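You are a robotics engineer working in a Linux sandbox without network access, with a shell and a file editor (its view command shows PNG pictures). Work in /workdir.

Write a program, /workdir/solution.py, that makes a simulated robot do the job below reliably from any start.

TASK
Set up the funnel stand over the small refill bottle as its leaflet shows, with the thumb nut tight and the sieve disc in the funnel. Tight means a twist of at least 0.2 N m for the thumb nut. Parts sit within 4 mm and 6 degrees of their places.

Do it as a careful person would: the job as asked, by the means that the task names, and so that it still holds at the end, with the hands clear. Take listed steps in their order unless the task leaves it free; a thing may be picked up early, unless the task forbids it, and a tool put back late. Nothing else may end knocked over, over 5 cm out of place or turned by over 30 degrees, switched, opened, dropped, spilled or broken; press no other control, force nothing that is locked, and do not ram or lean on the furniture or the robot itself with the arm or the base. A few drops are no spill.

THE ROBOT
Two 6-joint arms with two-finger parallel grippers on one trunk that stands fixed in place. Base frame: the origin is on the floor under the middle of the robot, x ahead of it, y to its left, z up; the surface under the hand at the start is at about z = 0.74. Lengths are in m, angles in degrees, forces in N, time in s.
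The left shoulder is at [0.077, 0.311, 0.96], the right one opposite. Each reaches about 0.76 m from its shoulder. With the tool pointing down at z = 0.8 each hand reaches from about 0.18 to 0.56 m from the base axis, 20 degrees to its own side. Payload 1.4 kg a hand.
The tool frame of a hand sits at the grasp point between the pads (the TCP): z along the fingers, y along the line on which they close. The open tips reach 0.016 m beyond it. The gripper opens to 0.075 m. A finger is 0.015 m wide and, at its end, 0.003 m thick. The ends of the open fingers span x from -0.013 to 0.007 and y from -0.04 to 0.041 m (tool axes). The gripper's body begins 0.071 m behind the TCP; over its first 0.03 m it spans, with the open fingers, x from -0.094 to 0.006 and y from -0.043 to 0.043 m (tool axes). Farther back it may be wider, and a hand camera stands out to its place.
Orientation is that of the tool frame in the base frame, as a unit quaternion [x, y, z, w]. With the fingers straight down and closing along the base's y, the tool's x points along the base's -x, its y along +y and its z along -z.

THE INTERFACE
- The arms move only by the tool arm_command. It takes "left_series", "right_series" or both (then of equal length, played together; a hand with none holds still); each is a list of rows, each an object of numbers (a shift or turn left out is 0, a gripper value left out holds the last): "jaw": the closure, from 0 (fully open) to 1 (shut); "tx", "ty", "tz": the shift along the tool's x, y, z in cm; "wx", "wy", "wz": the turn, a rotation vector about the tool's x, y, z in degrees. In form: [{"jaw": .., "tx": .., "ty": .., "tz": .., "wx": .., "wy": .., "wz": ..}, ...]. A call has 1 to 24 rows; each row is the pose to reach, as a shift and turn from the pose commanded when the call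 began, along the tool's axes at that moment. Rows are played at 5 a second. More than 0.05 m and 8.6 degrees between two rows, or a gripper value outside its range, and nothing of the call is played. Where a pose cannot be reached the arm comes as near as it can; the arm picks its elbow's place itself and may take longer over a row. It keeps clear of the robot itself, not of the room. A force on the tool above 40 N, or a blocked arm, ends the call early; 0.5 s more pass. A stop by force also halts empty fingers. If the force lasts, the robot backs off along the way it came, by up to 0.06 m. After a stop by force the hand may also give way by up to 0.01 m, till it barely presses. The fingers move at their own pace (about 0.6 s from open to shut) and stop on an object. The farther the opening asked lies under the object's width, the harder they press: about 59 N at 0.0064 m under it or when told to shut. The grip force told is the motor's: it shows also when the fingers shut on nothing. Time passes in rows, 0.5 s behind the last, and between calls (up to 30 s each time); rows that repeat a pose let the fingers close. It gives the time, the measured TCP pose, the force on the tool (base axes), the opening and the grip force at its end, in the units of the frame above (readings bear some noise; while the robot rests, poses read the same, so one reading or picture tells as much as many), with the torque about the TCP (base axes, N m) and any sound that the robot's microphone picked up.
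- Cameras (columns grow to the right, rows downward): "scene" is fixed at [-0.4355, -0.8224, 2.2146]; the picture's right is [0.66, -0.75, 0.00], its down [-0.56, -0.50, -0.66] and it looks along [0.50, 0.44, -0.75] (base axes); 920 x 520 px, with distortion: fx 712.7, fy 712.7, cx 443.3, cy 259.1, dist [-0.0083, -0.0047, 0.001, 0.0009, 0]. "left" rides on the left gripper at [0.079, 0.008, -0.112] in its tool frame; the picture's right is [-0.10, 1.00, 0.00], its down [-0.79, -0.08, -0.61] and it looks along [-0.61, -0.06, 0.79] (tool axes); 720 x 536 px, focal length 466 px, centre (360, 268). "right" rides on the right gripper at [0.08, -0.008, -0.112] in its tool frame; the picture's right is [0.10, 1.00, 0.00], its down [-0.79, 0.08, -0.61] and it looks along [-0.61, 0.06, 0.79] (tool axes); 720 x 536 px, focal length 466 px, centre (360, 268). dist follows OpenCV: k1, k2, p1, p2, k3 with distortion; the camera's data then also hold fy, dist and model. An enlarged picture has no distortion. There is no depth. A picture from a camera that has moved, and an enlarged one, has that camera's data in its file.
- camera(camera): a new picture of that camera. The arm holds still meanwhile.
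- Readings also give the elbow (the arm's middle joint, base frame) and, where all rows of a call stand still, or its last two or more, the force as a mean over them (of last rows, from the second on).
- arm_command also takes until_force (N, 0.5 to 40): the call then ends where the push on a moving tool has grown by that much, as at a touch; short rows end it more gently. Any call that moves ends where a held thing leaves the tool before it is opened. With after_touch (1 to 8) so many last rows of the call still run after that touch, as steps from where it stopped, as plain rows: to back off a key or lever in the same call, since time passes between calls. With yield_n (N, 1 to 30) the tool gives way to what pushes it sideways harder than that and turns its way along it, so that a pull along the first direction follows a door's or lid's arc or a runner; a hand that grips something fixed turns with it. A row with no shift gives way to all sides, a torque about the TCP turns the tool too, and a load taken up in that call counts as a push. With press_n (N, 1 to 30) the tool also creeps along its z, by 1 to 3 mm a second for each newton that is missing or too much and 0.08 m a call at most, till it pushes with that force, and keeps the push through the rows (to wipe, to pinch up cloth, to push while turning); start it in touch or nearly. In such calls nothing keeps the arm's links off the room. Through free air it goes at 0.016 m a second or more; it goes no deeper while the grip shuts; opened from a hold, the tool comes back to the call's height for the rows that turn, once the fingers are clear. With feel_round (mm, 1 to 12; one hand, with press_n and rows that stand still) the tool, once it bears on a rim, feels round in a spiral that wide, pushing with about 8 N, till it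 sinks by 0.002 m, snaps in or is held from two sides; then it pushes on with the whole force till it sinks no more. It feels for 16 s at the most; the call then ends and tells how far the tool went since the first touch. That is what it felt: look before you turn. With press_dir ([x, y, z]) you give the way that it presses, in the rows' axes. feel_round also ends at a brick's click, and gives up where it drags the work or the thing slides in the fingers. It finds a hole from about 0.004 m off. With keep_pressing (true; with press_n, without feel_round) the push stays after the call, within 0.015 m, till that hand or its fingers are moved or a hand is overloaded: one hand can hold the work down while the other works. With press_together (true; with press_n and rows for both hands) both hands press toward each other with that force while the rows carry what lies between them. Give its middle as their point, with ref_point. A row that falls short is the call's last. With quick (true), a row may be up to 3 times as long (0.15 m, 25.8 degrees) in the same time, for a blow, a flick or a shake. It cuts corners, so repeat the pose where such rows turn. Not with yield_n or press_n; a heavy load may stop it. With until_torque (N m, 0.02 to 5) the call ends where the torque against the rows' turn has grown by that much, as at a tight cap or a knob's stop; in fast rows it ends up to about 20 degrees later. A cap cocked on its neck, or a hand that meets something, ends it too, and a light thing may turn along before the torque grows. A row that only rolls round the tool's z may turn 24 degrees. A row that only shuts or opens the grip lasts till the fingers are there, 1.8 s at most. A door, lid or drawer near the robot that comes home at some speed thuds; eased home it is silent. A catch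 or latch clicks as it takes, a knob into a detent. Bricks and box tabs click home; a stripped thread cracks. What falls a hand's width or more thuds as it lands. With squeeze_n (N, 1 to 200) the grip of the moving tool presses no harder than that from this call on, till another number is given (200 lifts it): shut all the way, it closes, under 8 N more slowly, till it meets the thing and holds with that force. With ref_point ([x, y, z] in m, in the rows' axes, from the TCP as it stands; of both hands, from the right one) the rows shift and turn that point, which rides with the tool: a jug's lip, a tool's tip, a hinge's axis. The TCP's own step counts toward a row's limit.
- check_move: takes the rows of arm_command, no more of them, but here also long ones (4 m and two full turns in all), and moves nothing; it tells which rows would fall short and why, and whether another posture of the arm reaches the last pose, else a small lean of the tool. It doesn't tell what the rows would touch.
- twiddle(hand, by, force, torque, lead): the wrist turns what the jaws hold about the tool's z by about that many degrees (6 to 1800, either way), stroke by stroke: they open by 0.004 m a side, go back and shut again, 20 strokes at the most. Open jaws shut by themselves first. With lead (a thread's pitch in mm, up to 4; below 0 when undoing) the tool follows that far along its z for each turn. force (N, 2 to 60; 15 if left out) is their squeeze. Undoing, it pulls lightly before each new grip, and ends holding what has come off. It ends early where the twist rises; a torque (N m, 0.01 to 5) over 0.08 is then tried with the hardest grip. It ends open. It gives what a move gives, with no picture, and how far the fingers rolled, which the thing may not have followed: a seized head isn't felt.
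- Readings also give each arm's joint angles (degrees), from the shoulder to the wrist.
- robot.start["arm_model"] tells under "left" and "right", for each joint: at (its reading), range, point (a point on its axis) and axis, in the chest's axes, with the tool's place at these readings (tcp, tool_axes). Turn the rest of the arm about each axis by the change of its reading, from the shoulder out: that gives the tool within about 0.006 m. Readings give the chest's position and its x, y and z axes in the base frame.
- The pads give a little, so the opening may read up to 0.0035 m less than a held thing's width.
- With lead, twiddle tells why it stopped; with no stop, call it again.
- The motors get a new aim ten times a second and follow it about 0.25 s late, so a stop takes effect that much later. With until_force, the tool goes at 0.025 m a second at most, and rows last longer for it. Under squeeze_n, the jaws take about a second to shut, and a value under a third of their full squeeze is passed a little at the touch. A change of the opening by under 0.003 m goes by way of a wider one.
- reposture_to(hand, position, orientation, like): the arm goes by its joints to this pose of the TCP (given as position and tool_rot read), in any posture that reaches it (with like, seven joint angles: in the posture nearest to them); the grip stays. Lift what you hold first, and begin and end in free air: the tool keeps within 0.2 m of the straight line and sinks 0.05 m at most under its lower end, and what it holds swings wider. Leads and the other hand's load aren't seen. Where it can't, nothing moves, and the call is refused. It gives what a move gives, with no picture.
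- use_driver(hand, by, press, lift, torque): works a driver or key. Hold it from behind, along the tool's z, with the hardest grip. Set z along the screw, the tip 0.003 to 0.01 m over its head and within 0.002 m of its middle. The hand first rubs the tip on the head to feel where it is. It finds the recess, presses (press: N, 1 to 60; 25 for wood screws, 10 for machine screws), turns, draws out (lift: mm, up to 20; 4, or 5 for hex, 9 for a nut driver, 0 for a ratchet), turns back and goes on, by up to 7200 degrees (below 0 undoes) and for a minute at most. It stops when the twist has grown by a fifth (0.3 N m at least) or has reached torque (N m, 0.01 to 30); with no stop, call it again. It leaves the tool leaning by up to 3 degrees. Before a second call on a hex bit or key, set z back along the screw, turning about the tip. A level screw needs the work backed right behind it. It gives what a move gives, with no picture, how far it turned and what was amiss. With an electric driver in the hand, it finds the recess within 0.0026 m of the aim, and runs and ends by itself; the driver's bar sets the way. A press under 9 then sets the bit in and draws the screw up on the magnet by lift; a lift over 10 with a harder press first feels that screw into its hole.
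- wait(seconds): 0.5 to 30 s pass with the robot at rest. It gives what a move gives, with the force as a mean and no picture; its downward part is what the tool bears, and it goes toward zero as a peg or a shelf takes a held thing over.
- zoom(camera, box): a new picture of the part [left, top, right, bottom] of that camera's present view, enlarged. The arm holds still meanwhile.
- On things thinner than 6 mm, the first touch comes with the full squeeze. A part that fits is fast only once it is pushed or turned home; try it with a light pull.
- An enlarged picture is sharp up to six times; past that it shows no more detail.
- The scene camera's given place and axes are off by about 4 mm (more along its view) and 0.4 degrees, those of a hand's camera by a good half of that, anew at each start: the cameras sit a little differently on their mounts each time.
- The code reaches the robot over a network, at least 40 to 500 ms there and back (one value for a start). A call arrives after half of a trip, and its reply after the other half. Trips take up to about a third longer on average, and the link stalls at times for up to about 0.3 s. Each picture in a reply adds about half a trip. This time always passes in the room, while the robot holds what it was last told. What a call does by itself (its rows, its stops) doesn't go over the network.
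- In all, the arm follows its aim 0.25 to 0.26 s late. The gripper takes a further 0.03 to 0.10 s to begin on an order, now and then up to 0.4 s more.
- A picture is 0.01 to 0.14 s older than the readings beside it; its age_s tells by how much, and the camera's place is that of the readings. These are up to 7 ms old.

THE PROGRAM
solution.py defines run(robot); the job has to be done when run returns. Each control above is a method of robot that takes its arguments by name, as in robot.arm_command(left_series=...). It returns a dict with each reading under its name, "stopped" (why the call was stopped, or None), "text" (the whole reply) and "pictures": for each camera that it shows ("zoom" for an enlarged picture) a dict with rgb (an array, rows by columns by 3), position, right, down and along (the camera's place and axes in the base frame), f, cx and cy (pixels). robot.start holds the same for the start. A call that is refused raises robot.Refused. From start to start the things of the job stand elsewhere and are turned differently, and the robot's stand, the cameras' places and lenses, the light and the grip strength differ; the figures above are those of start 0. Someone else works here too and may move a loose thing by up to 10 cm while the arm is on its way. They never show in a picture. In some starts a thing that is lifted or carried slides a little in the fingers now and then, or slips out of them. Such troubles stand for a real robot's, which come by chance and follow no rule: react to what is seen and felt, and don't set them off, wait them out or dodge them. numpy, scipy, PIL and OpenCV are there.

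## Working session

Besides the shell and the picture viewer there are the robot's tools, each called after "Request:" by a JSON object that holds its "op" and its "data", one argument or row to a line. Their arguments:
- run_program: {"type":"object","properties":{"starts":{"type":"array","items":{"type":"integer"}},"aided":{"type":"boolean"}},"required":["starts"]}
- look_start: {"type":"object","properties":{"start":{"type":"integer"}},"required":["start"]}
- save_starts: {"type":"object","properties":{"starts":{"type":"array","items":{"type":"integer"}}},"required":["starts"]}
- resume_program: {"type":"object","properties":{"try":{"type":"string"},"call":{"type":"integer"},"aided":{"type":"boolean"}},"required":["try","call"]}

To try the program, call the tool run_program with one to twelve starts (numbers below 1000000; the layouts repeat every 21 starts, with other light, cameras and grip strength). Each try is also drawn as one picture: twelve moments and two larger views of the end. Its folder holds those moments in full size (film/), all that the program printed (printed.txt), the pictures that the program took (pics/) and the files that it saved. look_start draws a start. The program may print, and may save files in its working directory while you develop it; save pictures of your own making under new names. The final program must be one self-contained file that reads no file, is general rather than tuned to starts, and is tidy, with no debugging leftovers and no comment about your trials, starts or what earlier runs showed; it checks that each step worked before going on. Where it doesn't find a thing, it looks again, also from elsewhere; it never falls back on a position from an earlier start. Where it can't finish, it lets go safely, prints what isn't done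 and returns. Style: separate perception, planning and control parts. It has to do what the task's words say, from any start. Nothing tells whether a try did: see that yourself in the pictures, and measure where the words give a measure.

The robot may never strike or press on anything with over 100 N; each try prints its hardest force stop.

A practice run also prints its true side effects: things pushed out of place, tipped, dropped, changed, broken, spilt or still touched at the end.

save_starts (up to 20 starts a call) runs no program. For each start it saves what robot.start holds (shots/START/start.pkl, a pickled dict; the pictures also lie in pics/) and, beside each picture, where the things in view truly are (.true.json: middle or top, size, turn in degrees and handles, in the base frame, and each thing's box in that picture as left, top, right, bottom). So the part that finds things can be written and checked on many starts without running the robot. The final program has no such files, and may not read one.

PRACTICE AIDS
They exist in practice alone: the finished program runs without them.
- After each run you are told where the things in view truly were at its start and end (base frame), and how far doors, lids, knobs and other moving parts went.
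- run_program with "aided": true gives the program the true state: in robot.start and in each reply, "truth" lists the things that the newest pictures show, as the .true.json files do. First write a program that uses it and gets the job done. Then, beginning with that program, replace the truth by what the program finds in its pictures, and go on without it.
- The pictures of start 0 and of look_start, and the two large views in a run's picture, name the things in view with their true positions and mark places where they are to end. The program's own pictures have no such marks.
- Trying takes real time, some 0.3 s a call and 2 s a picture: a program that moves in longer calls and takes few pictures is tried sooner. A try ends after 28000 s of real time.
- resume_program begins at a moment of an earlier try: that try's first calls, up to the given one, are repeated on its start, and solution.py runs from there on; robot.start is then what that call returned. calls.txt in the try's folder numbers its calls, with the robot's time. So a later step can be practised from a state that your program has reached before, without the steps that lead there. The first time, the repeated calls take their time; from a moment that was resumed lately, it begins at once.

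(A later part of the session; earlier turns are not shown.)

```bash
cd /workdir; cat dev/src/30_vision.py dev/src/32_finding.py dev/src/35_rig.py
```

```text
# ======================================================================================
# Perception: pictures, and fitting shapes to their edges
# ======================================================================================

def camera_frame(picture):
    axes = np.c_[picture["right"], picture["down"], picture["along"]]
    return pose(picture["position"], Rotation.from_matrix(axes).as_matrix())


class View:
    """A picture with the best guess of where it was taken, and of what is in the way in it."""

    def __init__(self, camera, picture):
        self.camera = camera
        self.told = self.frame = camera_frame(picture)
        self.focal = np.array([picture["f"], picture.get("fy", picture["f"])])
        self.centre = np.array([picture["cx"], picture["cy"]]) - 0.5
        self.rgb = np.asarray(picture["rgb"], np.uint8)
        if picture.get("dist") is not None:
            lens = np.r_[np.c_[np.diag(self.focal), self.centre], [Z]]
            self.rgb = cv2.undistort(self.rgb, lens, np.array(picture["dist"], float))
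        self.soft = cv2.GaussianBlur(self.rgb.astype(np.float32) + 12, (0, 0), 0.8)
        self.size = np.array(self.rgb.shape[1::-1])
        self.hands, self.screens, self.table_colour = [], [], None

    @property
    def eye(self):
        return self.frame[:3, 3]

    def pixels(self, points):
        local = (np.asarray(points) - self.eye) @ self.frame[:3, :3]
        return local[..., :2] / np.maximum(local[..., 2:], 1e-4) * self.focal + self.centre

    def scale(self, point):
        """Pixels per metre at a point."""
        return self.focal[0] / max(0.03, (point - self.eye) @ self.frame[:3, 2])

    def at_height(self, pixels, height):
        flat = (np.asarray(pixels, float) - self.centre) / self.focal
        rays = np.concatenate([flat, np.ones_like(flat[..., :1])], -1) @ self.frame[:3, :3].T
        return self.eye + rays * ((height - self.eye[2]) / np.minimum(rays[..., 2:], -1e-6))

    def shows(self, points, screens=()):
        pixels = self.pixels(points)
        shown = ((pixels > 3) & (pixels < self.size - 4)).all(1)
        for shape, frame in [*self.screens, *screens]:
            back = inv(frame)
            shown[shown] = ~shape.hides(carry(back, self.eye), carry(back, points[shown]))
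        return shown


class Outline:
    """Where a shape's edges are expected in a view."""

    def __init__(self, shape, frame, view, screens, spacing=7):
        step = max(spacing / view.scale(carry(frame, shape.middle)), 1.0 * MM)
        points, along, weights = shape.contour(carry(inv(frame), view.eye), step)
        points, along = carry(frame, points), along @ frame[:3, :3].T
        shown = view.shows(points, screens)
        self.view, self.points, self.weights = view, points[shown], weights[shown]
        self.share = self.weights.sum() / max(weights.sum(), 1e-9)
        self.pixels = view.pixels(self.points)
        self.tangents = unit(view.pixels(self.points + along[shown] * 1e-4) - self.pixels)
        self.normals = self.tangents @ [[0, 1], [-1, 0]]
        local = (self.points - view.eye) @ view.frame[:3, :3]
        across = self.normals * view.focal / local[:, 2:]
        push = np.c_[across, -dot(across, local[:, :2]) / local[:, 2]] @ view.frame[:3, :3].T
        self.slopes = np.c_[push, np.cross(self.points - frame[:3, 3], push)]

    def edges_near(self, reach):
        """For each point and whole offset across the outline: place and strength of the next edge."""
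        steps = np.arange(-reach - 2, reach + 3)[:, None]
        strip = sum(sample(self.view.soft, (self.pixels + side * self.tangents)[:, None] + steps * self.normals[:, None])
                    for side in (-2, 0, 2))
        slope = (strip[:, 2:] - strip[:, :-2]) / 2
        steep, plain = norm(slope, axis=2), contrast(slope / strip[:, 1:-1])[:, 1:-1]
        before, here, after = steep[:, :-2], steep[:, 1:-1], steep[:, 2:]
        peak = (here >= before) & (here > after) & (plain > 0.006)
        peak &= here > 0.3 * cv2.dilate(here, np.ones((1, 7), np.uint8))
        offsets = np.arange(-reach, reach + 1)
        place = offsets + np.clip(0.5 * (before - after) / np.minimum(before - 2 * here + after, -1e-9), -0.5, 0.5)
        strength = peak * plain ** 2 / (plain ** 2 + 0.018 ** 2)
        best = (strength[:, None] / (1 + (offsets[:, None] - offsets) ** 2 / 6)).argmax(2)
        return np.take_along_axis(place, best, 1), np.take_along_axis(strength, best, 1)

    def best_shift(self, reach):
        """The shift in pixels that lays the outline on most edges, and how well it lies there."""
        coarse = max(1, reach // 12)
        low = np.maximum(self.pixels.min(0) - reach - 4 * coarse, 0).astype(int)
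        high = (self.pixels.max(0) + reach + 4 * coarse).astype(int)
        patch = cv2.GaussianBlur(np.log(self.view.soft[low[1]:high[1], low[0]:high[0]]), (0, 0), 0.5 * coarse)
        patch = patch[::coarse, ::coarse]
        steps = np.arange(-(reach // coarse), reach // coarse + 1)
        shifts = np.stack(np.meshgrid(steps, steps), -1).reshape(-1, 2)
        places = (self.pixels - low)[:, None] / coarse + shifts
        dx, dy = (sample(cv2.Sobel(patch, cv2.CV_32F, i, 1 - i, scale=1 / 8), places) for i in (1, 0))
        nx, ny = self.normals.T.astype(np.float32)[:, :, None, None]
        across, along = contrast(dx * nx + dy * ny), contrast(dx * ny - dy * nx)
        support = self.weights @ (np.maximum(across - 1.5 * along, 0) / (across + 0.04)) / self.weights.sum()
        return shifts[support.argmax()] * coarse, support.max()


def sample(image, places):
    return cv2.remap(image, places.astype(np.float32), None, cv2.INTER_LINEAR, borderMode=cv2.BORDER_REPLICATE)


def contrast(slope):
    """The size of a relative change of colour; hue counts more than brightness."""
    grey = slope.mean(-1, keepdims=True)
    return np.sqrt(grey[..., 0] ** 2 + 3 * ((slope - grey) ** 2).sum(-1))


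@dataclass
class Fit:
    frame: np.ndarray
    information: np.ndarray
    score: float = 0.0      # share of the outline in sight that lies on edges
    share: float = 0.0      # share of the outline that is in sight
    length: float = 0.0     # how many points of it are in sight

    @property
    def evidence(self):
        """How much the fit speaks for its pose; below 0, it speaks against it."""
        return self.length * (self.score - 0.45)


def slide(shape, frame, view, prior, screens, distance):
    """Shift a pose so that its outline falls on the best edges within a distance."""
    outline = Outline(shape, frame, view, screens, 10)
    if len(outline.weights) < 8:
        return frame, 0.0
    shift, support = outline.best_shift(int(distance * view.scale(carry(frame, shape.middle))) + 2)
    weighted = outline.slopes.T * outline.weights / outline.weights.sum() * 10
    return nudged(frame, np.linalg.solve(weighted @ outline.slopes + prior, weighted @ outline.normals @ shift)), support


def refine(shape, frame, guess, views, prior, screens, span, tries):
    """One round of fitting, from many starts within span of frame at once."""
    outlines = [outline for outline in (Outline(shape, frame, view, screens) for view in views) if len(outline.weights)]
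    if not outlines:
        return Fit(frame, np.zeros((6, 6)))
    reach = int(np.clip(max(span * o.view.scale(o.points.mean(0)) for o in outlines), 3, 30)) + 2
    place, strength = map(np.concatenate, zip(*(o.edges_near(reach) for o in outlines)))
    slopes, weights = np.vstack([o.slopes for o in outlines]), np.concatenate([o.weights for o in outlines])
    pull, rows = gap(guess, frame), np.arange(len(weights))
    spread = np.linalg.cholesky(inv(slopes.T @ slopes / len(rows) / (0.3 * reach) ** 2 + prior))
    changes = np.random.default_rng(0).normal(size=(tries, 6)) @ spread.T
    changes[0] = 0
    products = (slopes[:, :, None] * slopes[:, None]).reshape(-1, 36)
    for tolerance in (4, 3, 2.5, 2, 1.5, 1.2, 1.2):
        moved = changes @ slopes.T
        column = np.clip(np.round(moved).astype(int) + reach, 0, 2 * reach)
        found, firm = place[rows, column], weights * strength[rows, column]
        trust = firm / (1 + ((found - moved) / tolerance) ** 2) ** 2 / 4
        information = (trust @ products).reshape(-1, 6, 6)
        changes = np.linalg.solve(information + prior, ((trust * found) @ slopes + prior @ pull)[..., None])[..., 0]
    scores = dot(firm, np.exp(-0.5 * (found - changes @ slopes.T) ** 2)) / weights.sum()
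    best = (scores - 0.004 * dot((changes - pull) @ prior, changes - pull)).argmax()
    return Fit(nudged(frame, changes[best]), information[best], scores[best], max(o.share for o in outlines), weights.sum())


def fit(shape, guess, views, prior, screens=(), search=0.0, spans=(0.008, 0.004)):
    """The pose near guess at which a shape's edges lie best on those of the views."""
    frame = slide(shape, guess, views[0], prior, screens, search)[0] if search else guess
    for span in spans:
        frame = refine(shape, frame, guess, views, prior, screens, span, 100).frame
    return refine(shape, frame, guess, views, prior, screens, 0.001, 1)


def trust(part, view, found):
    """What a fit tells, allowing for flaws of the shape; distance along the line of sight is least sure."""
    sight = carry(found.frame, part.shape.middle) - view.eye
    across = unit(np.cross(view.frame[:3, 1], sight))
    axes = np.c_[across, np.cross(unit(sight), across), unit(sight)]
    flaw = 0.25 * MM / part.girth
    information = loosened(found.information, belief([0.2, 0.2, flaw * norm(sight) / MM], flaw / DEG, axes))
    if not part.order:
        axis = np.r_[0, 0, 0, found.frame[:3, 2]]
        information = loosened(information, 1e12 * (np.eye(6) - np.outer(axis, axis)) + np.eye(6))
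    return information


def astray(view, frame):
    """How well a view's own place is known, as it matters to a thing at this pose."""
    return belief(8 * norm(frame[:3, 3] - view.eye) * (2 if view.camera == "scene" else 1), 0.5)


def discord(part, guess, prior, sightings):
    """How badly a guess agrees with sightings, which are pairs of pose and information."""
    misses = [(gap(part.nearest(frame, guess), guess), information) for frame, information in sightings]
    return sum(miss @ loosened(information, prior) @ miss for miss, information in misses) / max(1, len(misses))


def fused(part, guess, prior, sightings):
    """The pose that agrees best with a guess and sightings, and its information. A guess that is far off counts less."""
    total = prior / (1 + (discord(part, guess, prior, sightings) / 20) ** 2) + sum(weight for _, weight in sightings)
    pull = sum((weight @ gap(part.nearest(frame, guess), guess) for frame, weight in sightings), np.zeros(6))
    return nudged(guess, np.linalg.solve(total, pull)), total


# ======================================================================================
# Perception: finding things on the table by colour and form
# ======================================================================================

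def table_grid(step, far=0.74):
    x, y = np.meshgrid(np.arange(0.17, far, step), np.arange(-0.68, 0.5, step))
    return np.dstack([x, y, np.full(x.shape, TABLE)])


WORK_AREA = table_grid(0.04).reshape(-1, 3)
ON_TABLE = belief([10, 10, 3], [1, 1, 8])


def table_colour(view, screens):
    """The logarithm of the table's colour; None if the view shows too little of it."""
    points = table_grid(0.012, 0.64).reshape(-1, 3)
    points = points[view.shows(points, screens)]
    if len(points) < 60:
        return None
    colours = np.log(sample(view.soft, view.pixels(points)[None])[0])
    return np.median(colours[colours.sum(1) >= np.median(colours.sum(1))], 0)


def colour_map(view, colour, points, screens):
    """Which points of a grid show a colour. The table is the reference, so the light does not matter."""
    if view.table_colour is None:
        return np.zeros(points.shape[:2], np.float32)
    red, green, blue = np.moveaxis(np.log(sample(view.soft, view.pixels(points))) - view.table_colour, -1, 0)
    mask = cv2.inRange(np.dstack([red - green, blue - green, (red + green + blue) / 3]), *zip(*colour)) > 0
    mask[mask] = view.shows(points[mask], screens)
    return mask.astype(np.float32)


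def shadow(shape, frame, eye, centre, step, half):
    """The part of a level grid around centre that a shape covers, as seen from eye."""
    rays = shape.facing(carry(inv(frame), eye))[0] @ frame[:3, :3].T
    corners = (eye - centre + rays * (centre[2] - eye[2]) / rays[..., 2:])[..., :2] / step + half
    image = np.zeros((2 * half + 1, 2 * half + 1), np.uint8)
    for quad in (corners * 16).astype(np.int32):
        cv2.fillConvexPoly(image, quad, 1, shift=4)
    return image.astype(np.float32)


def suspects(part, view, screens):
    """Resting poses at which a view has the part's colour in the part's form, each with its likeness."""
    patch = part.patch or part.shape
    step = patch.radius / 16
    rise = carry(part.lying(part.rests[0], np.pi)[0], patch.middle)[2] - TABLE
    grid = table_grid(step, 0.9 if part is LEAFLET else 0.76) + rise * Z
    mask = colour_map(view, part.colour, grid, screens)
    blobs = cv2.GaussianBlur(mask, (0, 0), 7) - cv2.GaussianBlur(mask, (0, 0), 14)
    peaks = np.argwhere((blobs == cv2.dilate(blobs, np.ones((21, 21)))) & (blobs > 0.04))
    mask, found = np.pad(mask, 38), []
    for row, column in sorted(peaks, key=lambda peak: -blobs[tuple(peak)])[:5]:
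        window, centre = mask[row:row + 77, column:column + 77], grid[row, column]
        for rest in part.rests:
            frames = shifted(part.lying(rest, 10 * DEG), centre * [1, 1, 0])
            matches = np.array([cv2.matchTemplate(window, shadow(patch, frame, view.eye, centre, step, 24),
                                                  cv2.TM_CCOEFF_NORMED) for frame in frames])
            for _ in range(min(2, len(frames))):
                i, y, x = np.unravel_index(matches.argmax(), matches.shape)
                found.append((matches[i, y, x], shifted(frames[i], np.array([x - 14, y - 14, 0]) * step)))
                matches[np.arange(i - 6, i + 7) % len(frames)] = -1
    return [(likeness, frame) for likeness, frame in found if likeness > 0.4]


def has_colour(part, frame, view, screens):
    """Whether a view shows the part's colour where the part would be."""
    patch, eye = part.patch or part.shape, carry(inv(frame), view.eye)
    faces, normals = patch.facing(eye)
    points, areas = carry(frame, eye + faces.mean(1)), -dot(normals, unit(faces.mean(1)))
    areas = areas * view.shows(points, screens)
    return colour_map(view, part.colour, points[None], screens)[0] @ areas >= 0.25 * areas.sum()


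def usualness(part, frame):
    """1 for a pose that is tilted as the part's first way of resting is, and less for others."""
    return 1 if abs(angle_between(frame[:3, 2], Z) - abs(part.rests[0][0]) * DEG) < 20 * DEG else 0.85


def nearest_rest(part, frame):
    """The pose on the table that is most like this one."""
    tilt = angle_between(frame[:3, 2], Z)
    rest, height = min(part.rests, key=lambda rest: abs(abs(rest[0]) * DEG - tilt))
    righting = turn(unit(np.cross(Z, frame[:3, 2])) * (abs(rest) * DEG - tilt))
    return pose([*frame[:2, 3], TABLE + height * MM], righting @ frame[:3, :3])


def is_free(part, frame, others):
    """Whether none of the other things is there."""
    middle = carry(frame, part.shape.middle)
    return all(Obstacle(thing.bulk, place).distance(middle) > 0 for thing, place in others.items())


def locate(part, views, others, guesses=(), prior=ON_TABLE):
    """Where a part is, on the table or at one of the guesses, going by all these views; None if they do not show it."""
    screens = [(thing.shape, frame) for thing, frame in others.items()]
    ranked = [(likeness * usualness(part, frame), frame, view) for view in views
              for likeness, frame in suspects(part, view, screens) if is_free(part, frame, others)]
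    fits = [fit(part.shape, frame, [view], prior, screens, 0.008)
            for _, frame, view in sorted(ranked, key=lambda suspect: -suspect[0])[:5 + len(views)]]
    frames = []
    for found in sorted(fits, key=lambda found: -found.evidence):
        if found.score > 0.5 and not any(part.near(found.frame, frame, 12, 10) for frame in frames):
            frames.append(found.frame)
    best, most = None, 0
    for frame in [*frames[:3], *guesses]:
        fits = {view: fit(part.shape, frame, [view], prior, screens, 0.015, (0.005,)) for view in views
                if Outline(part.shape, frame, view, screens, 20).share > 0.25}
        for view, found in fits.items():
            found.score *= 1 if has_colour(part, found.frame, view, screens) else 0.5
        evidence, length, share = np.reshape([(f.evidence, f.length, f.share) for f in fits.values()], (-1, 3)).sum(0)
        if evidence > 0.11 * length and share > 0.4 and evidence * usualness(part, frame) > most:
            most = evidence * usualness(part, frame)
            best = fused(part, frame, prior / 4, [(found.frame, loosened(trust(part, view, found), astray(view, frame)))
                                                  for view, found in fits.items() if found.score > 0.55])[0]
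    return best


# ======================================================================================
# Perception: where the hands and cameras truly are
# ======================================================================================

def read_tool(reply, side):
    return pose(reply[side + "_position"], Rotation.from_quat(reply[side + "_tool_rot"]).as_matrix())


class Rig:
    """The errors of the readings, estimated from views of the stand's base from many sides.

    Each camera has 24 numbers: joint zeros, joint give under weight, the pose of the arm's foot
    and that of the camera on its mount. The scene camera uses only the last six.
    """

    def __init__(self, start):
        views = {name: View(name, picture) for name, picture in start["pictures"].items()}
        self.mounts = {side: inv(read_tool(start, side)) @ views[side].told for side in SIDES}
        self.errors = {name: np.zeros(24) for name in views}
        spread = np.r_[np.array([0.7, 0.7, 0.7, 3.5, 3.5, 4.0, 0.01, 0.05, 0.12, 0.6, 1.0, 2.0]) * DEG,
                       np.array([10, 10, 6]) * MM, np.array([0.4, 0.7, 0.3]) * DEG, [2.5 * MM] * 3, [0.25 * DEG] * 3]
        self.priors = {name: np.diag(spread ** -2) for name in views}
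        self.priors["scene"][18:, 18:] = belief([4, 4, 8], 0.4)
        self.guesses = {name: np.zeros(24) for name in views}
        self.base, self.sightings = None, []
        for side in SIDES:
            self.use_fingers(side, views[side], read_tool(start, side), start[side + "_grip_width"])

    def foot(self, side):
        return nudged(pose(shoulder(side)), self.errors[side][12:18]) @ pose(-shoulder(side))

    def joint_errors(self, side, joints):
        return self.errors[side][:6] + self.errors[side][6:12] * weight_torques(*chain(side, joints))

    def true_tool(self, side, reading):
        joints = joints_for(side, reading)
        bent = chain(side, joints + self.joint_errors(side, joints))[2]
        return self.foot(side) @ bent @ inv(chain(side, joints)[2]) @ reading

    def joints(self, side, tool):
        """The joint readings at which the tool truly has this pose."""
        joints = joints_for(side, inv(self.foot(side)) @ tool)
        return joints - self.joint_errors(side, joints - self.errors[side][:6])

    def links(self, side, joints):
        """The true joint points, axes and tool pose at these readings."""
        points, axes, tool = chain(side, joints + self.joint_errors(side, joints))
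        foot = self.foot(side)
        return carry(foot, points), axes @ foot[:3, :3].T, foot @ tool

    def lens(self, side):
        """The hand camera's pose in the tool's frame."""
        return self.mounts[side] @ nudged(pose(), self.errors[side][18:])

    def true_camera(self, name, told):
        if name == "scene":
            return told @ nudged(pose(), self.errors[name][18:])
        return self.true_tool(name, told @ inv(self.mounts[name])) @ self.lens(name)

    def slopes(self, name, told, point):
        """How a point that a camera sees moves with each of that camera's errors."""
        camera = self.true_camera(name, told)
        slopes = np.zeros((6, 24))
        slopes[:3, 18:21] = camera[:3, :3]
        hinges = [(slice(21, 24), camera[:3, 3], camera[:3, :3].T)]
        if name != "scene":
            points, axes, tool = self.links(name, joints_for(name, told @ inv(self.mounts[name])))
            hinges += [(slice(0, 6), points, axes), (slice(15, 18), shoulder(name), np.eye(3))]
            slopes[:3, 12:15] = np.eye(3)
        for columns, centres, directions in hinges:
            slopes[:, columns] = np.c_[np.cross(directions, point - centres), directions].T
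        if name != "scene":
            slopes[:, 6:12] = slopes[:, :6] * weight_torques(points, axes, tool)
        return slopes

    def use_fingers(self, side, view, tool, width):
        """Fix a camera's place on its hand from the fingers in its picture."""
        fingers = fit(finger_edges(width), tool, [view], belief(3, 0.3), search=0.006)
        lens = inv(fingers.frame) @ view.frame
        slopes = np.eye(6)
        slopes[:3, 3:] = np.cross(np.eye(3), -lens[:3, 3]).T
        slopes = both(fingers.frame[:3, :3]) @ slopes @ both(lens[:3, :3])
        seen = slopes.T @ loosened(fingers.information, belief(0.2, 0.1)) @ slopes
        self.priors[side][18:, 18:] += seen
        change = gap(inv(self.mounts[side]) @ lens, pose())
        self.errors[side][18:] = self.guesses[side][18:] = np.linalg.solve(self.priors[side][18:, 18:], seen @ change)

    def use_base(self, view, found):
        """Add a fit of the base, and adjust the errors and the base's pose to all of them."""
        information = loosened(trust(BASE, view, found), belief(0.6, 0.15))
        to_camera = both(view.frame[:3, :3].T)
        self.sightings.append((view.camera, view.told, inv(view.frame) @ found.frame, to_camera @ information @ to_camera.T))
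        if self.base is None:
            self.base = nearest_rest(BASE, found.frame)
        for robust in (False, True, True, True):
            self.adjust(robust)

    def adjust(self, robust):
        """One round of least squares; if robust, sightings that disagree count less."""
        columns = {name: np.arange(24) + 24 * i for i, name in enumerate(self.errors)}
        matrix, pull, on_table = np.eye(75), np.zeros(75), np.eye(6)[:, [0, 1, 5]]
        for name, prior in self.priors.items():
            matrix[np.ix_(columns[name], columns[name])] += prior
            pull[columns[name]] = prior @ (self.guesses[name] - self.errors[name])
        for name, told, relative, information in self.sightings:
            camera = self.true_camera(name, told)
            miss = gap(self.base, camera @ relative)
            weight = both(camera[:3, :3]) @ information @ both(camera[:3, :3]).T
            weight = weight / (1 + robust * miss @ weight @ miss / 20)
            slopes = np.c_[self.slopes(name, told, (camera @ relative)[:3, 3]), -on_table]
            used = np.r_[columns[name], 72:75]
            matrix[np.ix_(used, used)] += slopes.T @ weight @ slopes
            pull[used] += slopes.T @ weight @ miss
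        step = np.linalg.solve(matrix, pull)
        self.errors = {name: errors + step[columns[name]] for name, errors in self.errors.items()}
        self.base = nudged(self.base, on_table @ step[72:])
```

```bash
cd /workdir; cat dev/src/40_workplace.py dev/src/50_planning.py dev/src/52_looks.py
```

```text
# ======================================================================================
# Perception: what stands where
# ======================================================================================

ROUGHLY = belief(30, 6)
ANYHOW = belief(12, 10)


class Workplace:
    """What is known about the things, and the looks that keep it up to date. It moves nothing."""

    def __init__(self, robot, rig, arms):
        self.robot, self.rig, self.arms = robot, rig, arms
        self.cameras = {name: View(name, picture) for name, picture in robot.start["pictures"].items()}
        self.loose, self.mounted, self.table_colours = {}, [], {}

    @property
    def things(self):
        """The pose of each thing that is known to be on the table or on the stand."""
        base = {} if self.rig.base is None else {BASE: self.rig.base}
        return {**base, **self.loose, **{part: self.berth(STAND_SEATS[part]).frame for part in self.mounted}}

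    @property
    def missing(self):
        known = [*self.things, *(arm.load.part for arm in self.arms.values() if arm.load)]
        return [part for part in THINGS if part not in known]

    def berth(self, seat):
        root = self.loose[HOLDER] if seat.receiver is HOLDER else self.rig.base
        return Berth(root @ pose([seat.x * MM, 0, seat.z * MM]), seat)

    def berths(self, part, seats=(STAND_SEATS, HOLDER_SEATS)):
        """The part's seats, as far as what is to receive it is there."""
        ready = [BASE, *self.mounted] + [HOLDER] * (HOLDER in self.loose)
        return [self.berth(places[part]) for places in seats if part in places and places[part].receiver in ready]

    def whereabouts(self, part):
        """The berth that a loose part is in."""
        frame = self.loose[part]
        for berth in self.berths(part):
            offset = frame[:3, 3] - berth.frame[:3, 3]
            if norm(offset[:2]) < 0.02 and offset[2] > -0.01:
                return Berth(frame, replace(berth.seat, entry=max(0, berth.seat.entry - offset[2] / MM), stroke=0))
        return Berth(frame)

    def others(self, *but):
        return {part: frame for part, frame in self.things.items() if part not in but}

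    def screens(self, *but):
        return [(part.shape, frame) for part, frame in self.others(*but).items()]

    def corrected(self, view):
        """Give a view the best known poses of its camera and of the hands."""
        view.frame = self.rig.true_camera(view.camera, view.told)
        view.screens = []
        for side, reading, width in view.hands:
            joints = self.rig.links(side, joints_for(side, reading))[0]
            view.screens += [(hand_shape(width), self.rig.true_tool(side, reading))]
            view.screens += [limb_shape(joints[i], joints[i + 1]) for i in (1, 2, 3)]
        return view

    def picture(self, camera, picture):
        view = View(camera, picture)
        view.hands = [(arm.side, arm.reading, arm.width) for arm in self.arms.values()]
        colour = table_colour(self.corrected(view), self.screens())
        view.table_colour = self.table_colours[camera] = self.table_colours.get(camera) if colour is None else colour
        return view

    def view(self, camera):
        return self.picture(camera, self.robot.camera(camera=camera)["pictures"][camera])

    def zoom(self, camera, point, size):
        """An enlarged view of about size metres around a point; None if that is out of the picture."""
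        whole = self.cameras[camera]
        whole.frame = (self.arms[camera].tool @ self.rig.lens(camera) if camera in SIDES
                       else self.rig.true_camera(camera, whole.told))
        middle = whole.pixels(point)
        if (middle < 0).any() or (middle > whole.size).any():
            return None
        half = whole.size * np.clip(size * whole.scale(point) / whole.size[1], 1 / 6, 1) / 2
        middle = np.clip(middle, half, whole.size - half)
        box = np.r_[middle - half, middle + half].astype(int).tolist()
        return self.picture(camera, self.robot.zoom(camera=camera, box=box)["pictures"]["zoom"])

    def sight_base(self, view):
        """Correct the readings by a view of the base. Returns whether the view shows it well."""
        guesses = [] if self.rig.base is None else [self.rig.base]
        frame = locate(BASE, [self.corrected(view)], {}, guesses, ROUGHLY)
        if frame is None:
            return False
        found = fit(BASE.shape, frame, [view], belief(10, 2))
        if found.score < 0.57 or found.share < 0.6 or not all(BASE.near(frame, known, 90, 15) for known in guesses):
            return False
        self.rig.use_base(view, found)
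        return True

    def find(self, part, views, prior=ON_TABLE):
        """Look for a thing in views. Returns whether they show it."""
        guesses = [berth.frame for berth in self.berths(part)] + ([self.loose[part]] if part in self.loose else [])
        frame = locate(part, views, self.others(part), guesses, prior)
        if frame is not None:
            self.loose[part] = frame
        return frame is not None

    def review(self, view, point, but):
        """Bring up to date what lies around a point, since anything may have been moved."""
        for part, frame in list(self.loose.items()):
            if part not in (LEAFLET, but) and norm(frame[:2, 3] - point[:2]) < 0.25:
                screens = self.screens(part)
                found = fit(part.shape, frame, [view], ON_TABLE, screens, 0.012)
                if found.score > 0.6 and found.share > 0.25 and has_colour(part, found.frame, view, screens):
                    continue
                if not self.find(part, [view]) and found.share > 0.7 and found.score < 0.4:
                    del self.loose[part]

    def measure(self, part, view):
        """Improve a loose part's pose by a close view. Returns whether the view shows it about there."""
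        screens = self.screens(part)
        fits = [fit(part.shape, self.loose[part], [view], prior, screens, 0.01) for prior in (ON_TABLE, ANYHOW)]
        found = fits[int(fits[1].score > fits[0].score + 0.06)]
        if found.share < 0.2 or found.score < (0.52 if has_colour(part, found.frame, view, screens) else 0.67):
            return False
        sightings = [(found.frame, trust(part, view, found))]
        supports = [(berth.frame, belief([3, 3, 2], [1.5, 1.5, 5])) for berth in self.berths(part)]
        supports += [(nearest_rest(part, found.frame), belief([20, 20, 2], [0.7, 0.7, 20])), (found.frame, ANYHOW)]
        support = next(pair for pair in supports if discord(part, *pair, sightings) < 30)
        self.loose[part] = fused(part, *support, sightings)[0]
        return True

    def examine(self, part, view):
        """Measure a loose part wherever a close view shows it; if it does not, the part is forgotten."""
        if part in self.loose and self.measure(part, view):
            return
        if part in HOLDER_SEATS:
            self.find(HOLDER, [view])
        if not (self.find(part, [view]) and self.measure(part, view)):
            self.loose.pop(part, None)

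    def check_load(self, arm):
        """Measure with a hand's own camera how its part sits in the fingers, where it may have slid or swung."""
        view, part, axes = self.view(arm.side), arm.load.part, arm.tool[:3, :3]
        pads, best = carry(arm.held, np.array(arm.load.grip.point) * MM), Fit(arm.held, np.zeros((6, 6)))
        for swing in (0, 10, -10, 20, -20, 32, -32):
            guess = pivoted(arm.held, pads, axes[:, 1] * swing * DEG)
            found = fit(part.shape, guess, [view], belief([5, 1, 5], [1.5, 5, 1.5], axes), self.screens(), 0.015)
            if found.score > best.score + 0.06:
                best = found
            if best.score > 0.68:
                break
        if best.score > 0.52:
            frame = fused(part, arm.held, belief([2, 0.7, 2], [1, 2, 1], axes), [(best.frame, trust(part, view, best))])[0]
            arm.load.frame = inv(arm.tool) @ frame
        return view

    def gauge(self, part, expected, receiver, views, prior=belief(4, 2)):
        """Where a part is in relation to the one that receives it, and the largest uncertainty of its place.

        Both are fitted in the same views, so that the cameras' errors cancel.
        """
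        home, sightings = self.things[receiver], []
        for view in filter(None, views):
            reach = 0.016 if view.camera == "scene" else 0.008
            anchor = fit(receiver.shape, home, [view], belief(4, 0.5),
                         self.screens(receiver, part) + [(part.shape, expected)], reach)
            drift = receiver.nearest(anchor.frame, home) @ inv(home)
            screens = [(shape, drift @ frame) for shape, frame in self.screens(part)]
            found = fit(part.shape, drift @ expected, [view], prior, screens, 0.008)
            if min(anchor.score, found.score) > 0.48 and min(anchor.share, found.share) > 0.1:
                anchored = seen_at(trust(receiver, view, anchor), home[:3, 3] - expected[:3, 3]) + belief(4, 0.5)
                sightings.append((inv(drift) @ found.frame, loosened(trust(part, view, found), anchored)))
        frame, information = fused(part, expected, prior, sightings)
        return frame, np.sqrt(np.linalg.eigvalsh(inv(information)[:3, :3]).max()) if sightings else np.inf


# ======================================================================================
# Planning: free space and routes
# ======================================================================================

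def rod(start, end, radius_mm):
    return Obstacle([drum(radius_mm, -radius_mm, norm(end - start) / MM + radius_mm)], along(start, end))


SURROUNDINGS = [
    Obstacle([brick(2000, 2000, 0, TABLE / MM)]),
    Obstacle([brick(130, 440, 790, 860, 30), drum(90, 0, 790), drum(60, 860, 1600, -40)]),
    Obstacle([drum(45, 860, 1000)], pose(shoulder("left") * [1, 1, 0])),
    Obstacle([drum(45, 860, 1000)], pose(shoulder("right") * [1, 1, 0])),
    Obstacle([brick(2000, 500, 0, 2000)], pose([0, 1.08, 0])),
    Obstacle([brick(2000, 500, 0, 2000)], pose([0, -1.26, 0])),
]
# Where the tallest things may stand, for as long as they have not been found.
UNEXPLORED = [Obstacle([brick(1000, 1000, 0, 945, 1170), brick(500, 1000, 0, 1010, 1060)])]
RESTING_JOINTS = {side: np.array([25 * sign, -12, 98, 72, 0, 0]) * DEG for side, sign in SIDES.items()}


def hand_balls(width):
    """Balls that cover the hand: centre, radius, and the gap that is comfortable around each."""
    balls = []
    for z, back, thick in ((16, -6, 3), (8, -11, 3.5), (-2, -18, 5), (-16, -27, 7), (-33, -45, 15), (-48, -94, 30)):
        xs = np.linspace(back, 7, 2 + (7 - back) // 22)
        for x, y, sign in itertools.product(xs, (0, thick) if thick > 4 else (thick,), (1, -1)):
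            balls.append([x, sign * (width / MM / 2 + y), z, 0, 1 + (16 - z) / 10])
    balls += [[x, y, -75, 17, 10] for x in (-80, -56, -32, -8) for y in (-36, -12, 12, 36)]
    balls += [[-44, 0, z, 38, 15] for z in (-110, -145, -180)]
    balls += [[86, 0, -124, 21, 12], [50, 0, -125, 13, 12], [15, 0, -125, 13, 12]]
    return np.array(balls) * MM


def part_balls(part):
    """Points on the surface of a part, in the form of hand_balls."""
    points = []
    for x, bottom, top, half_x, half_y, corner in part.bulk:
        rim = np.array([[1, 1], [1, 0], [1, -1], [0, -1], [-1, -1], [-1, 0], [-1, 1], [0, 1]], float)
        rim = (unit(rim) if corner else rim) * [half_x, half_y] + [x, 0]
        points += [[*xy, z, 0, 3] for xy in rim for z in np.linspace(bottom, top, 2 + int(top - bottom) // 40)]
    return np.array(points) * MM


def effort(joints, others):
    """About how far the arm sweeps between postures, in metres."""
    return norm((joints - others) * [0.45, 0.45, 0.35, 0.2, 0.2, 0.12], axis=-1)


class Space:
    """The room that one arm has, with its fingers this far open and perhaps a part in them."""

    def __init__(self, rig, side, obstacles, width=OPEN, load=None):
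        self.rig, self.side, self.obstacles = rig, side, obstacles
        balls = hand_balls(width)
        if load:
            held = part_balls(load.part)
            balls = np.vstack([balls, np.c_[carry(load.frame, held[:, :3]), held[:, 3:]]])
        self.centres = balls[:, :3]
        self.radii = np.r_[balls[:, 3], 0.048, np.full(9, 0.045)]
        self.comfort = np.r_[balls[:, 4], np.full(10, 0.02)]

    def gaps(self, joints):
        """The distance of each ball of the arm from the nearest obstacle."""
        points, axes, tool = self.rig.links(self.side, joints)
        shares = np.linspace(0, 1, 7)[:, None]
        arm = [points[..., 4:5, :] + 0.07 * axes[..., 4:5, :], (points[..., 3:4, :] + points[..., 4:5, :]) / 2,
               points[..., 2:3, :] * shares + points[..., 3:4, :] * (1 - shares),
               0.75 * points[..., 2:3, :] + 0.25 * points[..., 1:2, :]]
        centres = np.concatenate([carry(tool, self.centres), *arm], -2)
        return np.min([obstacle.distance(centres) for obstacle in self.obstacles], 0) - self.radii

    def strain(self, tools):
        """How tight each pose is for joints and room: 0 is easy, infinite is not possible."""
        joints = self.rig.joints(self.side, tools).reshape(-1, 6)
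        margin, strain = joint_margin(joints), np.full(len(joints), np.inf)
        able = margin > 1.5 * DEG
        if able.any():
            room = (self.gaps(joints[able]) / self.comfort).min(-1)
            strain[able] = np.where(room > 0, 3 * np.maximum(1 - room, 0) ** 2, np.inf)
            strain[able] += 2 * np.maximum(1 - margin[able] / (18 * DEG), 0) ** 2
        return strain.reshape(tools.shape[:-2])

    def route(self, start, goal, wanted=0.025):
        """Tool poses that lead from start to goal, well clear of everything; None if there are none."""
        rng = np.random.default_rng(0)
        stops = [start, goal] + [shifted(end, height * Z - inward * unit((end[:3, 3] - shoulder(self.side)) * [1, 1, 0]))
                                 for end in (start, goal)
                                 for height, inward in ((0.04, 0), (0.09, 0.01), (0.16, 0.04), (0.07, 0.07), (0.25, 0.08))]
        for _ in range(24):
            between = nudged(start, gap(goal, start) * rng.uniform())
            between[:3, 3] = [*(between[:2, 3] + rng.normal([-0.05, 0], 0.08)), rng.uniform(0.9, 1.2)]
            stops.append(between)
        stops = np.array(stops)
        joints = self.rig.joints(self.side, stops)
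        if joint_margin(joints[1]) < 0:
            return None
        near_ends = self.gaps(joints[:2]) - 0.002

        def clear(postures):
            travel = norm(self.rig.links(self.side, postures)[2][:, None, :3, 3] - stops[:2, :3, 3], axis=-1)
            needed = np.minimum(wanted, (near_ends.min(-1) + 0.25 * travel).min(-1))
            return self.gaps(postures).min(-1) > needed

        usable = clear(joints) & (joint_margin(joints) > 3 * DEG)
        lengths = effort(joints[:, None], joints)
        between = [i for i in np.flatnonzero(usable) if i > 1]
        options = [(0, *via, 1) for count in range(3) for via in itertools.permutations(between, count)]
        options.sort(key=lambda way: lengths[way[:-1], way[1:]].sum() + 0.05 * len(way))
        legs = {}
        for way in options:
            for a, b in zip(way, way[1:]):
                if (a, b) not in legs:
                    postures = np.linspace(joints[a], joints[b], 2 + int(lengths[a, b] / 0.02))[1:]
                    legs[a, b] = postures if clear(postures).all() else None
                if legs[a, b] is None:
                    break
            else:
                postures = np.vstack([np.vstack([legs[leg], legs[leg][-1]]) for leg in zip(way, way[1:])])
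                return self.rig.links(self.side, postures)[2]
        return None


HAND_BULK = [brick(10, 42, -15, 16, -3), brick(30, 55, -45, -15, -22), brick(52, 70, -90, -45, -44),
             drum(34, -205, -90, -44), brick(60, 20, -142, -108, 42)]


def arm_obstacles(rig, side, tool):
    points, axes, _ = rig.links(side, rig.joints(side, tool))
    return [Obstacle(HAND_BULK, tool, 0.01), rod(points[1], points[2], 55), rod(points[2], points[3], 55),
            rod(points[3], points[4], 50), rod(points[4], points[4] + 0.06 * axes[4], 55)]


def obstacles_in(place, *but):
    return SURROUNDINGS + [Obstacle(part.bulk, frame) for part, frame in place.others(*but).items()]


# ======================================================================================
# Planning: places to look from
# ======================================================================================

LOOKING_TURNS = np.array([tool_turn(yaw * DEG, lean * DEG) @ turn(roll * DEG * X)
                          for yaw in range(-180, 180, 20) for lean in (-40, -20, 0, 20, 40, 60) for roll in (-25, 0, 25)])


def vantages(space, targets, distances):
    """Reachable tool poses that have one of the targets in the clear part of the picture, and their strain."""
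    lens = space.rig.lens(space.side)
    offsets = lens[:3, 3] + np.multiply.outer(distances, lens[:3, :3] @ unit(Z - 0.29 * Y))
    places = np.reshape(targets, (-1, 1, 1, 3)) - np.einsum("rij,dj->dri", LOOKING_TURNS, offsets)
    tools = pose(places, LOOKING_TURNS).reshape(-1, 4, 4)
    strain = space.strain(tools)
    return tools[strain < 2], strain[strain < 2]


def coverage(lenses, points):
    """How well each of many hand cameras would show each point: 0 to 1."""
    x, y, z = np.moveaxis(carry(inv(lenses), points), -1, 0)
    sight = lenses[:, None, :3, 3] - points
    distance = norm(sight, axis=-1)
    inside = (abs(x) < 0.68 * z) & (y > -0.5 * z) & (y < -0.06 * z)
    return inside * np.minimum(1, sight[..., 2] / distance / 0.7) * np.minimum(1, 0.5 / distance)


def in_sight(eyes, target, obstacles, spare=0.05):
    """Whether the lines from the eyes to the target are free, but for the last stretch."""
    lengths = norm(eyes - target, axis=-1)[:, None, None]
    points = target + unit(eyes - target)[:, None] * (spare + (lengths - spare) * np.linspace(0, 1, 24)[:, None])
    return np.min([obstacle.distance(points) for obstacle in obstacles], 0).min(-1) > 0.008


def searching_looks(spaces, focus, count, rng):
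    """Hands and tool poses that between them show the whole table, and first what is around the focus, if any."""
    sides, postures, tools, strains, shown = [], [], [], [], []
    for space in spaces:
        targets = [[x, y * SIDES[space.side], TABLE] for x in (0.3, 0.5) for y in (0, 0.2, 0.42)]
        poses, strain = vantages(space, targets + ([] if focus is None else [[*focus[:2], TABLE]]), [0.36, 0.46])
        sides += [space.side] * len(poses)
        postures.extend(space.rig.joints(space.side, poses))
        shown.extend(coverage(poses @ space.rig.lens(space.side), WORK_AREA))
        tools.extend(poses)
        strains.extend(strain)
    sides, postures, shown, costs = np.array(sides), np.array(postures), np.array(shown), 10 * np.array(strains)
    costs += rng.uniform(0, 10, len(costs))
    wanted = np.ones(len(WORK_AREA))
    if focus is not None:
        wanted = 0.3 + 4 * np.exp(-(norm(WORK_AREA[:, :2] - focus[:2], axis=1) / 0.2) ** 2)
    looks = []
    for _ in range(min(count, len(tools))):
        best = (shown @ wanted - costs).argmax()
        looks.append((str(sides[best]), tools[best]))
        wanted = wanted * (1 - 0.95 * shown[best]) ** 2
        costs = costs + 100 * (sides == sides[best]) * (effort(postures, postures[best]) < 0.15)
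    return looks


def circling_looks(space, point, count):
    """Tool poses that look down on a point with the joints in ways that are as unlike as can be."""
    tools, strain = vantages(space, [point], [0.28, 0.36, 0.44])
    tools = tools[(coverage(tools @ space.rig.lens(space.side), point[None])[:, 0] > 0.85) & (strain < 1)]
    postures, looks = space.rig.joints(space.side, tools), []
    novelty = 9 - effort(postures, RESTING_JOINTS[space.side])
    for _ in range(min(count, len(tools))):
        looks.append(tools[novelty.argmax()])
        novelty = np.minimum(novelty, norm((postures - postures[novelty.argmax()]) * [2, 1, 1, 1, 1, 0.6], axis=1))
    return looks


def watching_looks(space, tool, point, partner, blockers):
    """Tool poses, the best first, that see a point across the line of sight of the partner hand, and keep off it."""
    rig, side = space.rig, space.side
    room = Space(rig, side, space.obstacles + [Obstacle([drum(130, -60, 150)], pose(partner[:3, 3]))])
    tools, strain = vantages(room, [point], [0.3, 0.38, 0.46, 0.54, 0.62])
    sights = (tools @ rig.lens(side))[:, :3, 3] - point
    across = np.sin(angle_between(sights, (partner @ rig.lens(other(side)))[:3, 3] - point))
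    costs = strain + 4 * (1 - across) + 4 * (unit(sights)[:, 2] - 0.45) ** 2 + norm(sights, axis=1)
    costs += 0.5 * effort(rig.joints(side, tools), rig.joints(side, tool))
    free = in_sight(sights + point, point, blockers + [Obstacle(HAND_BULK, partner)])
    return tools[free][costs[free].argsort()]
```

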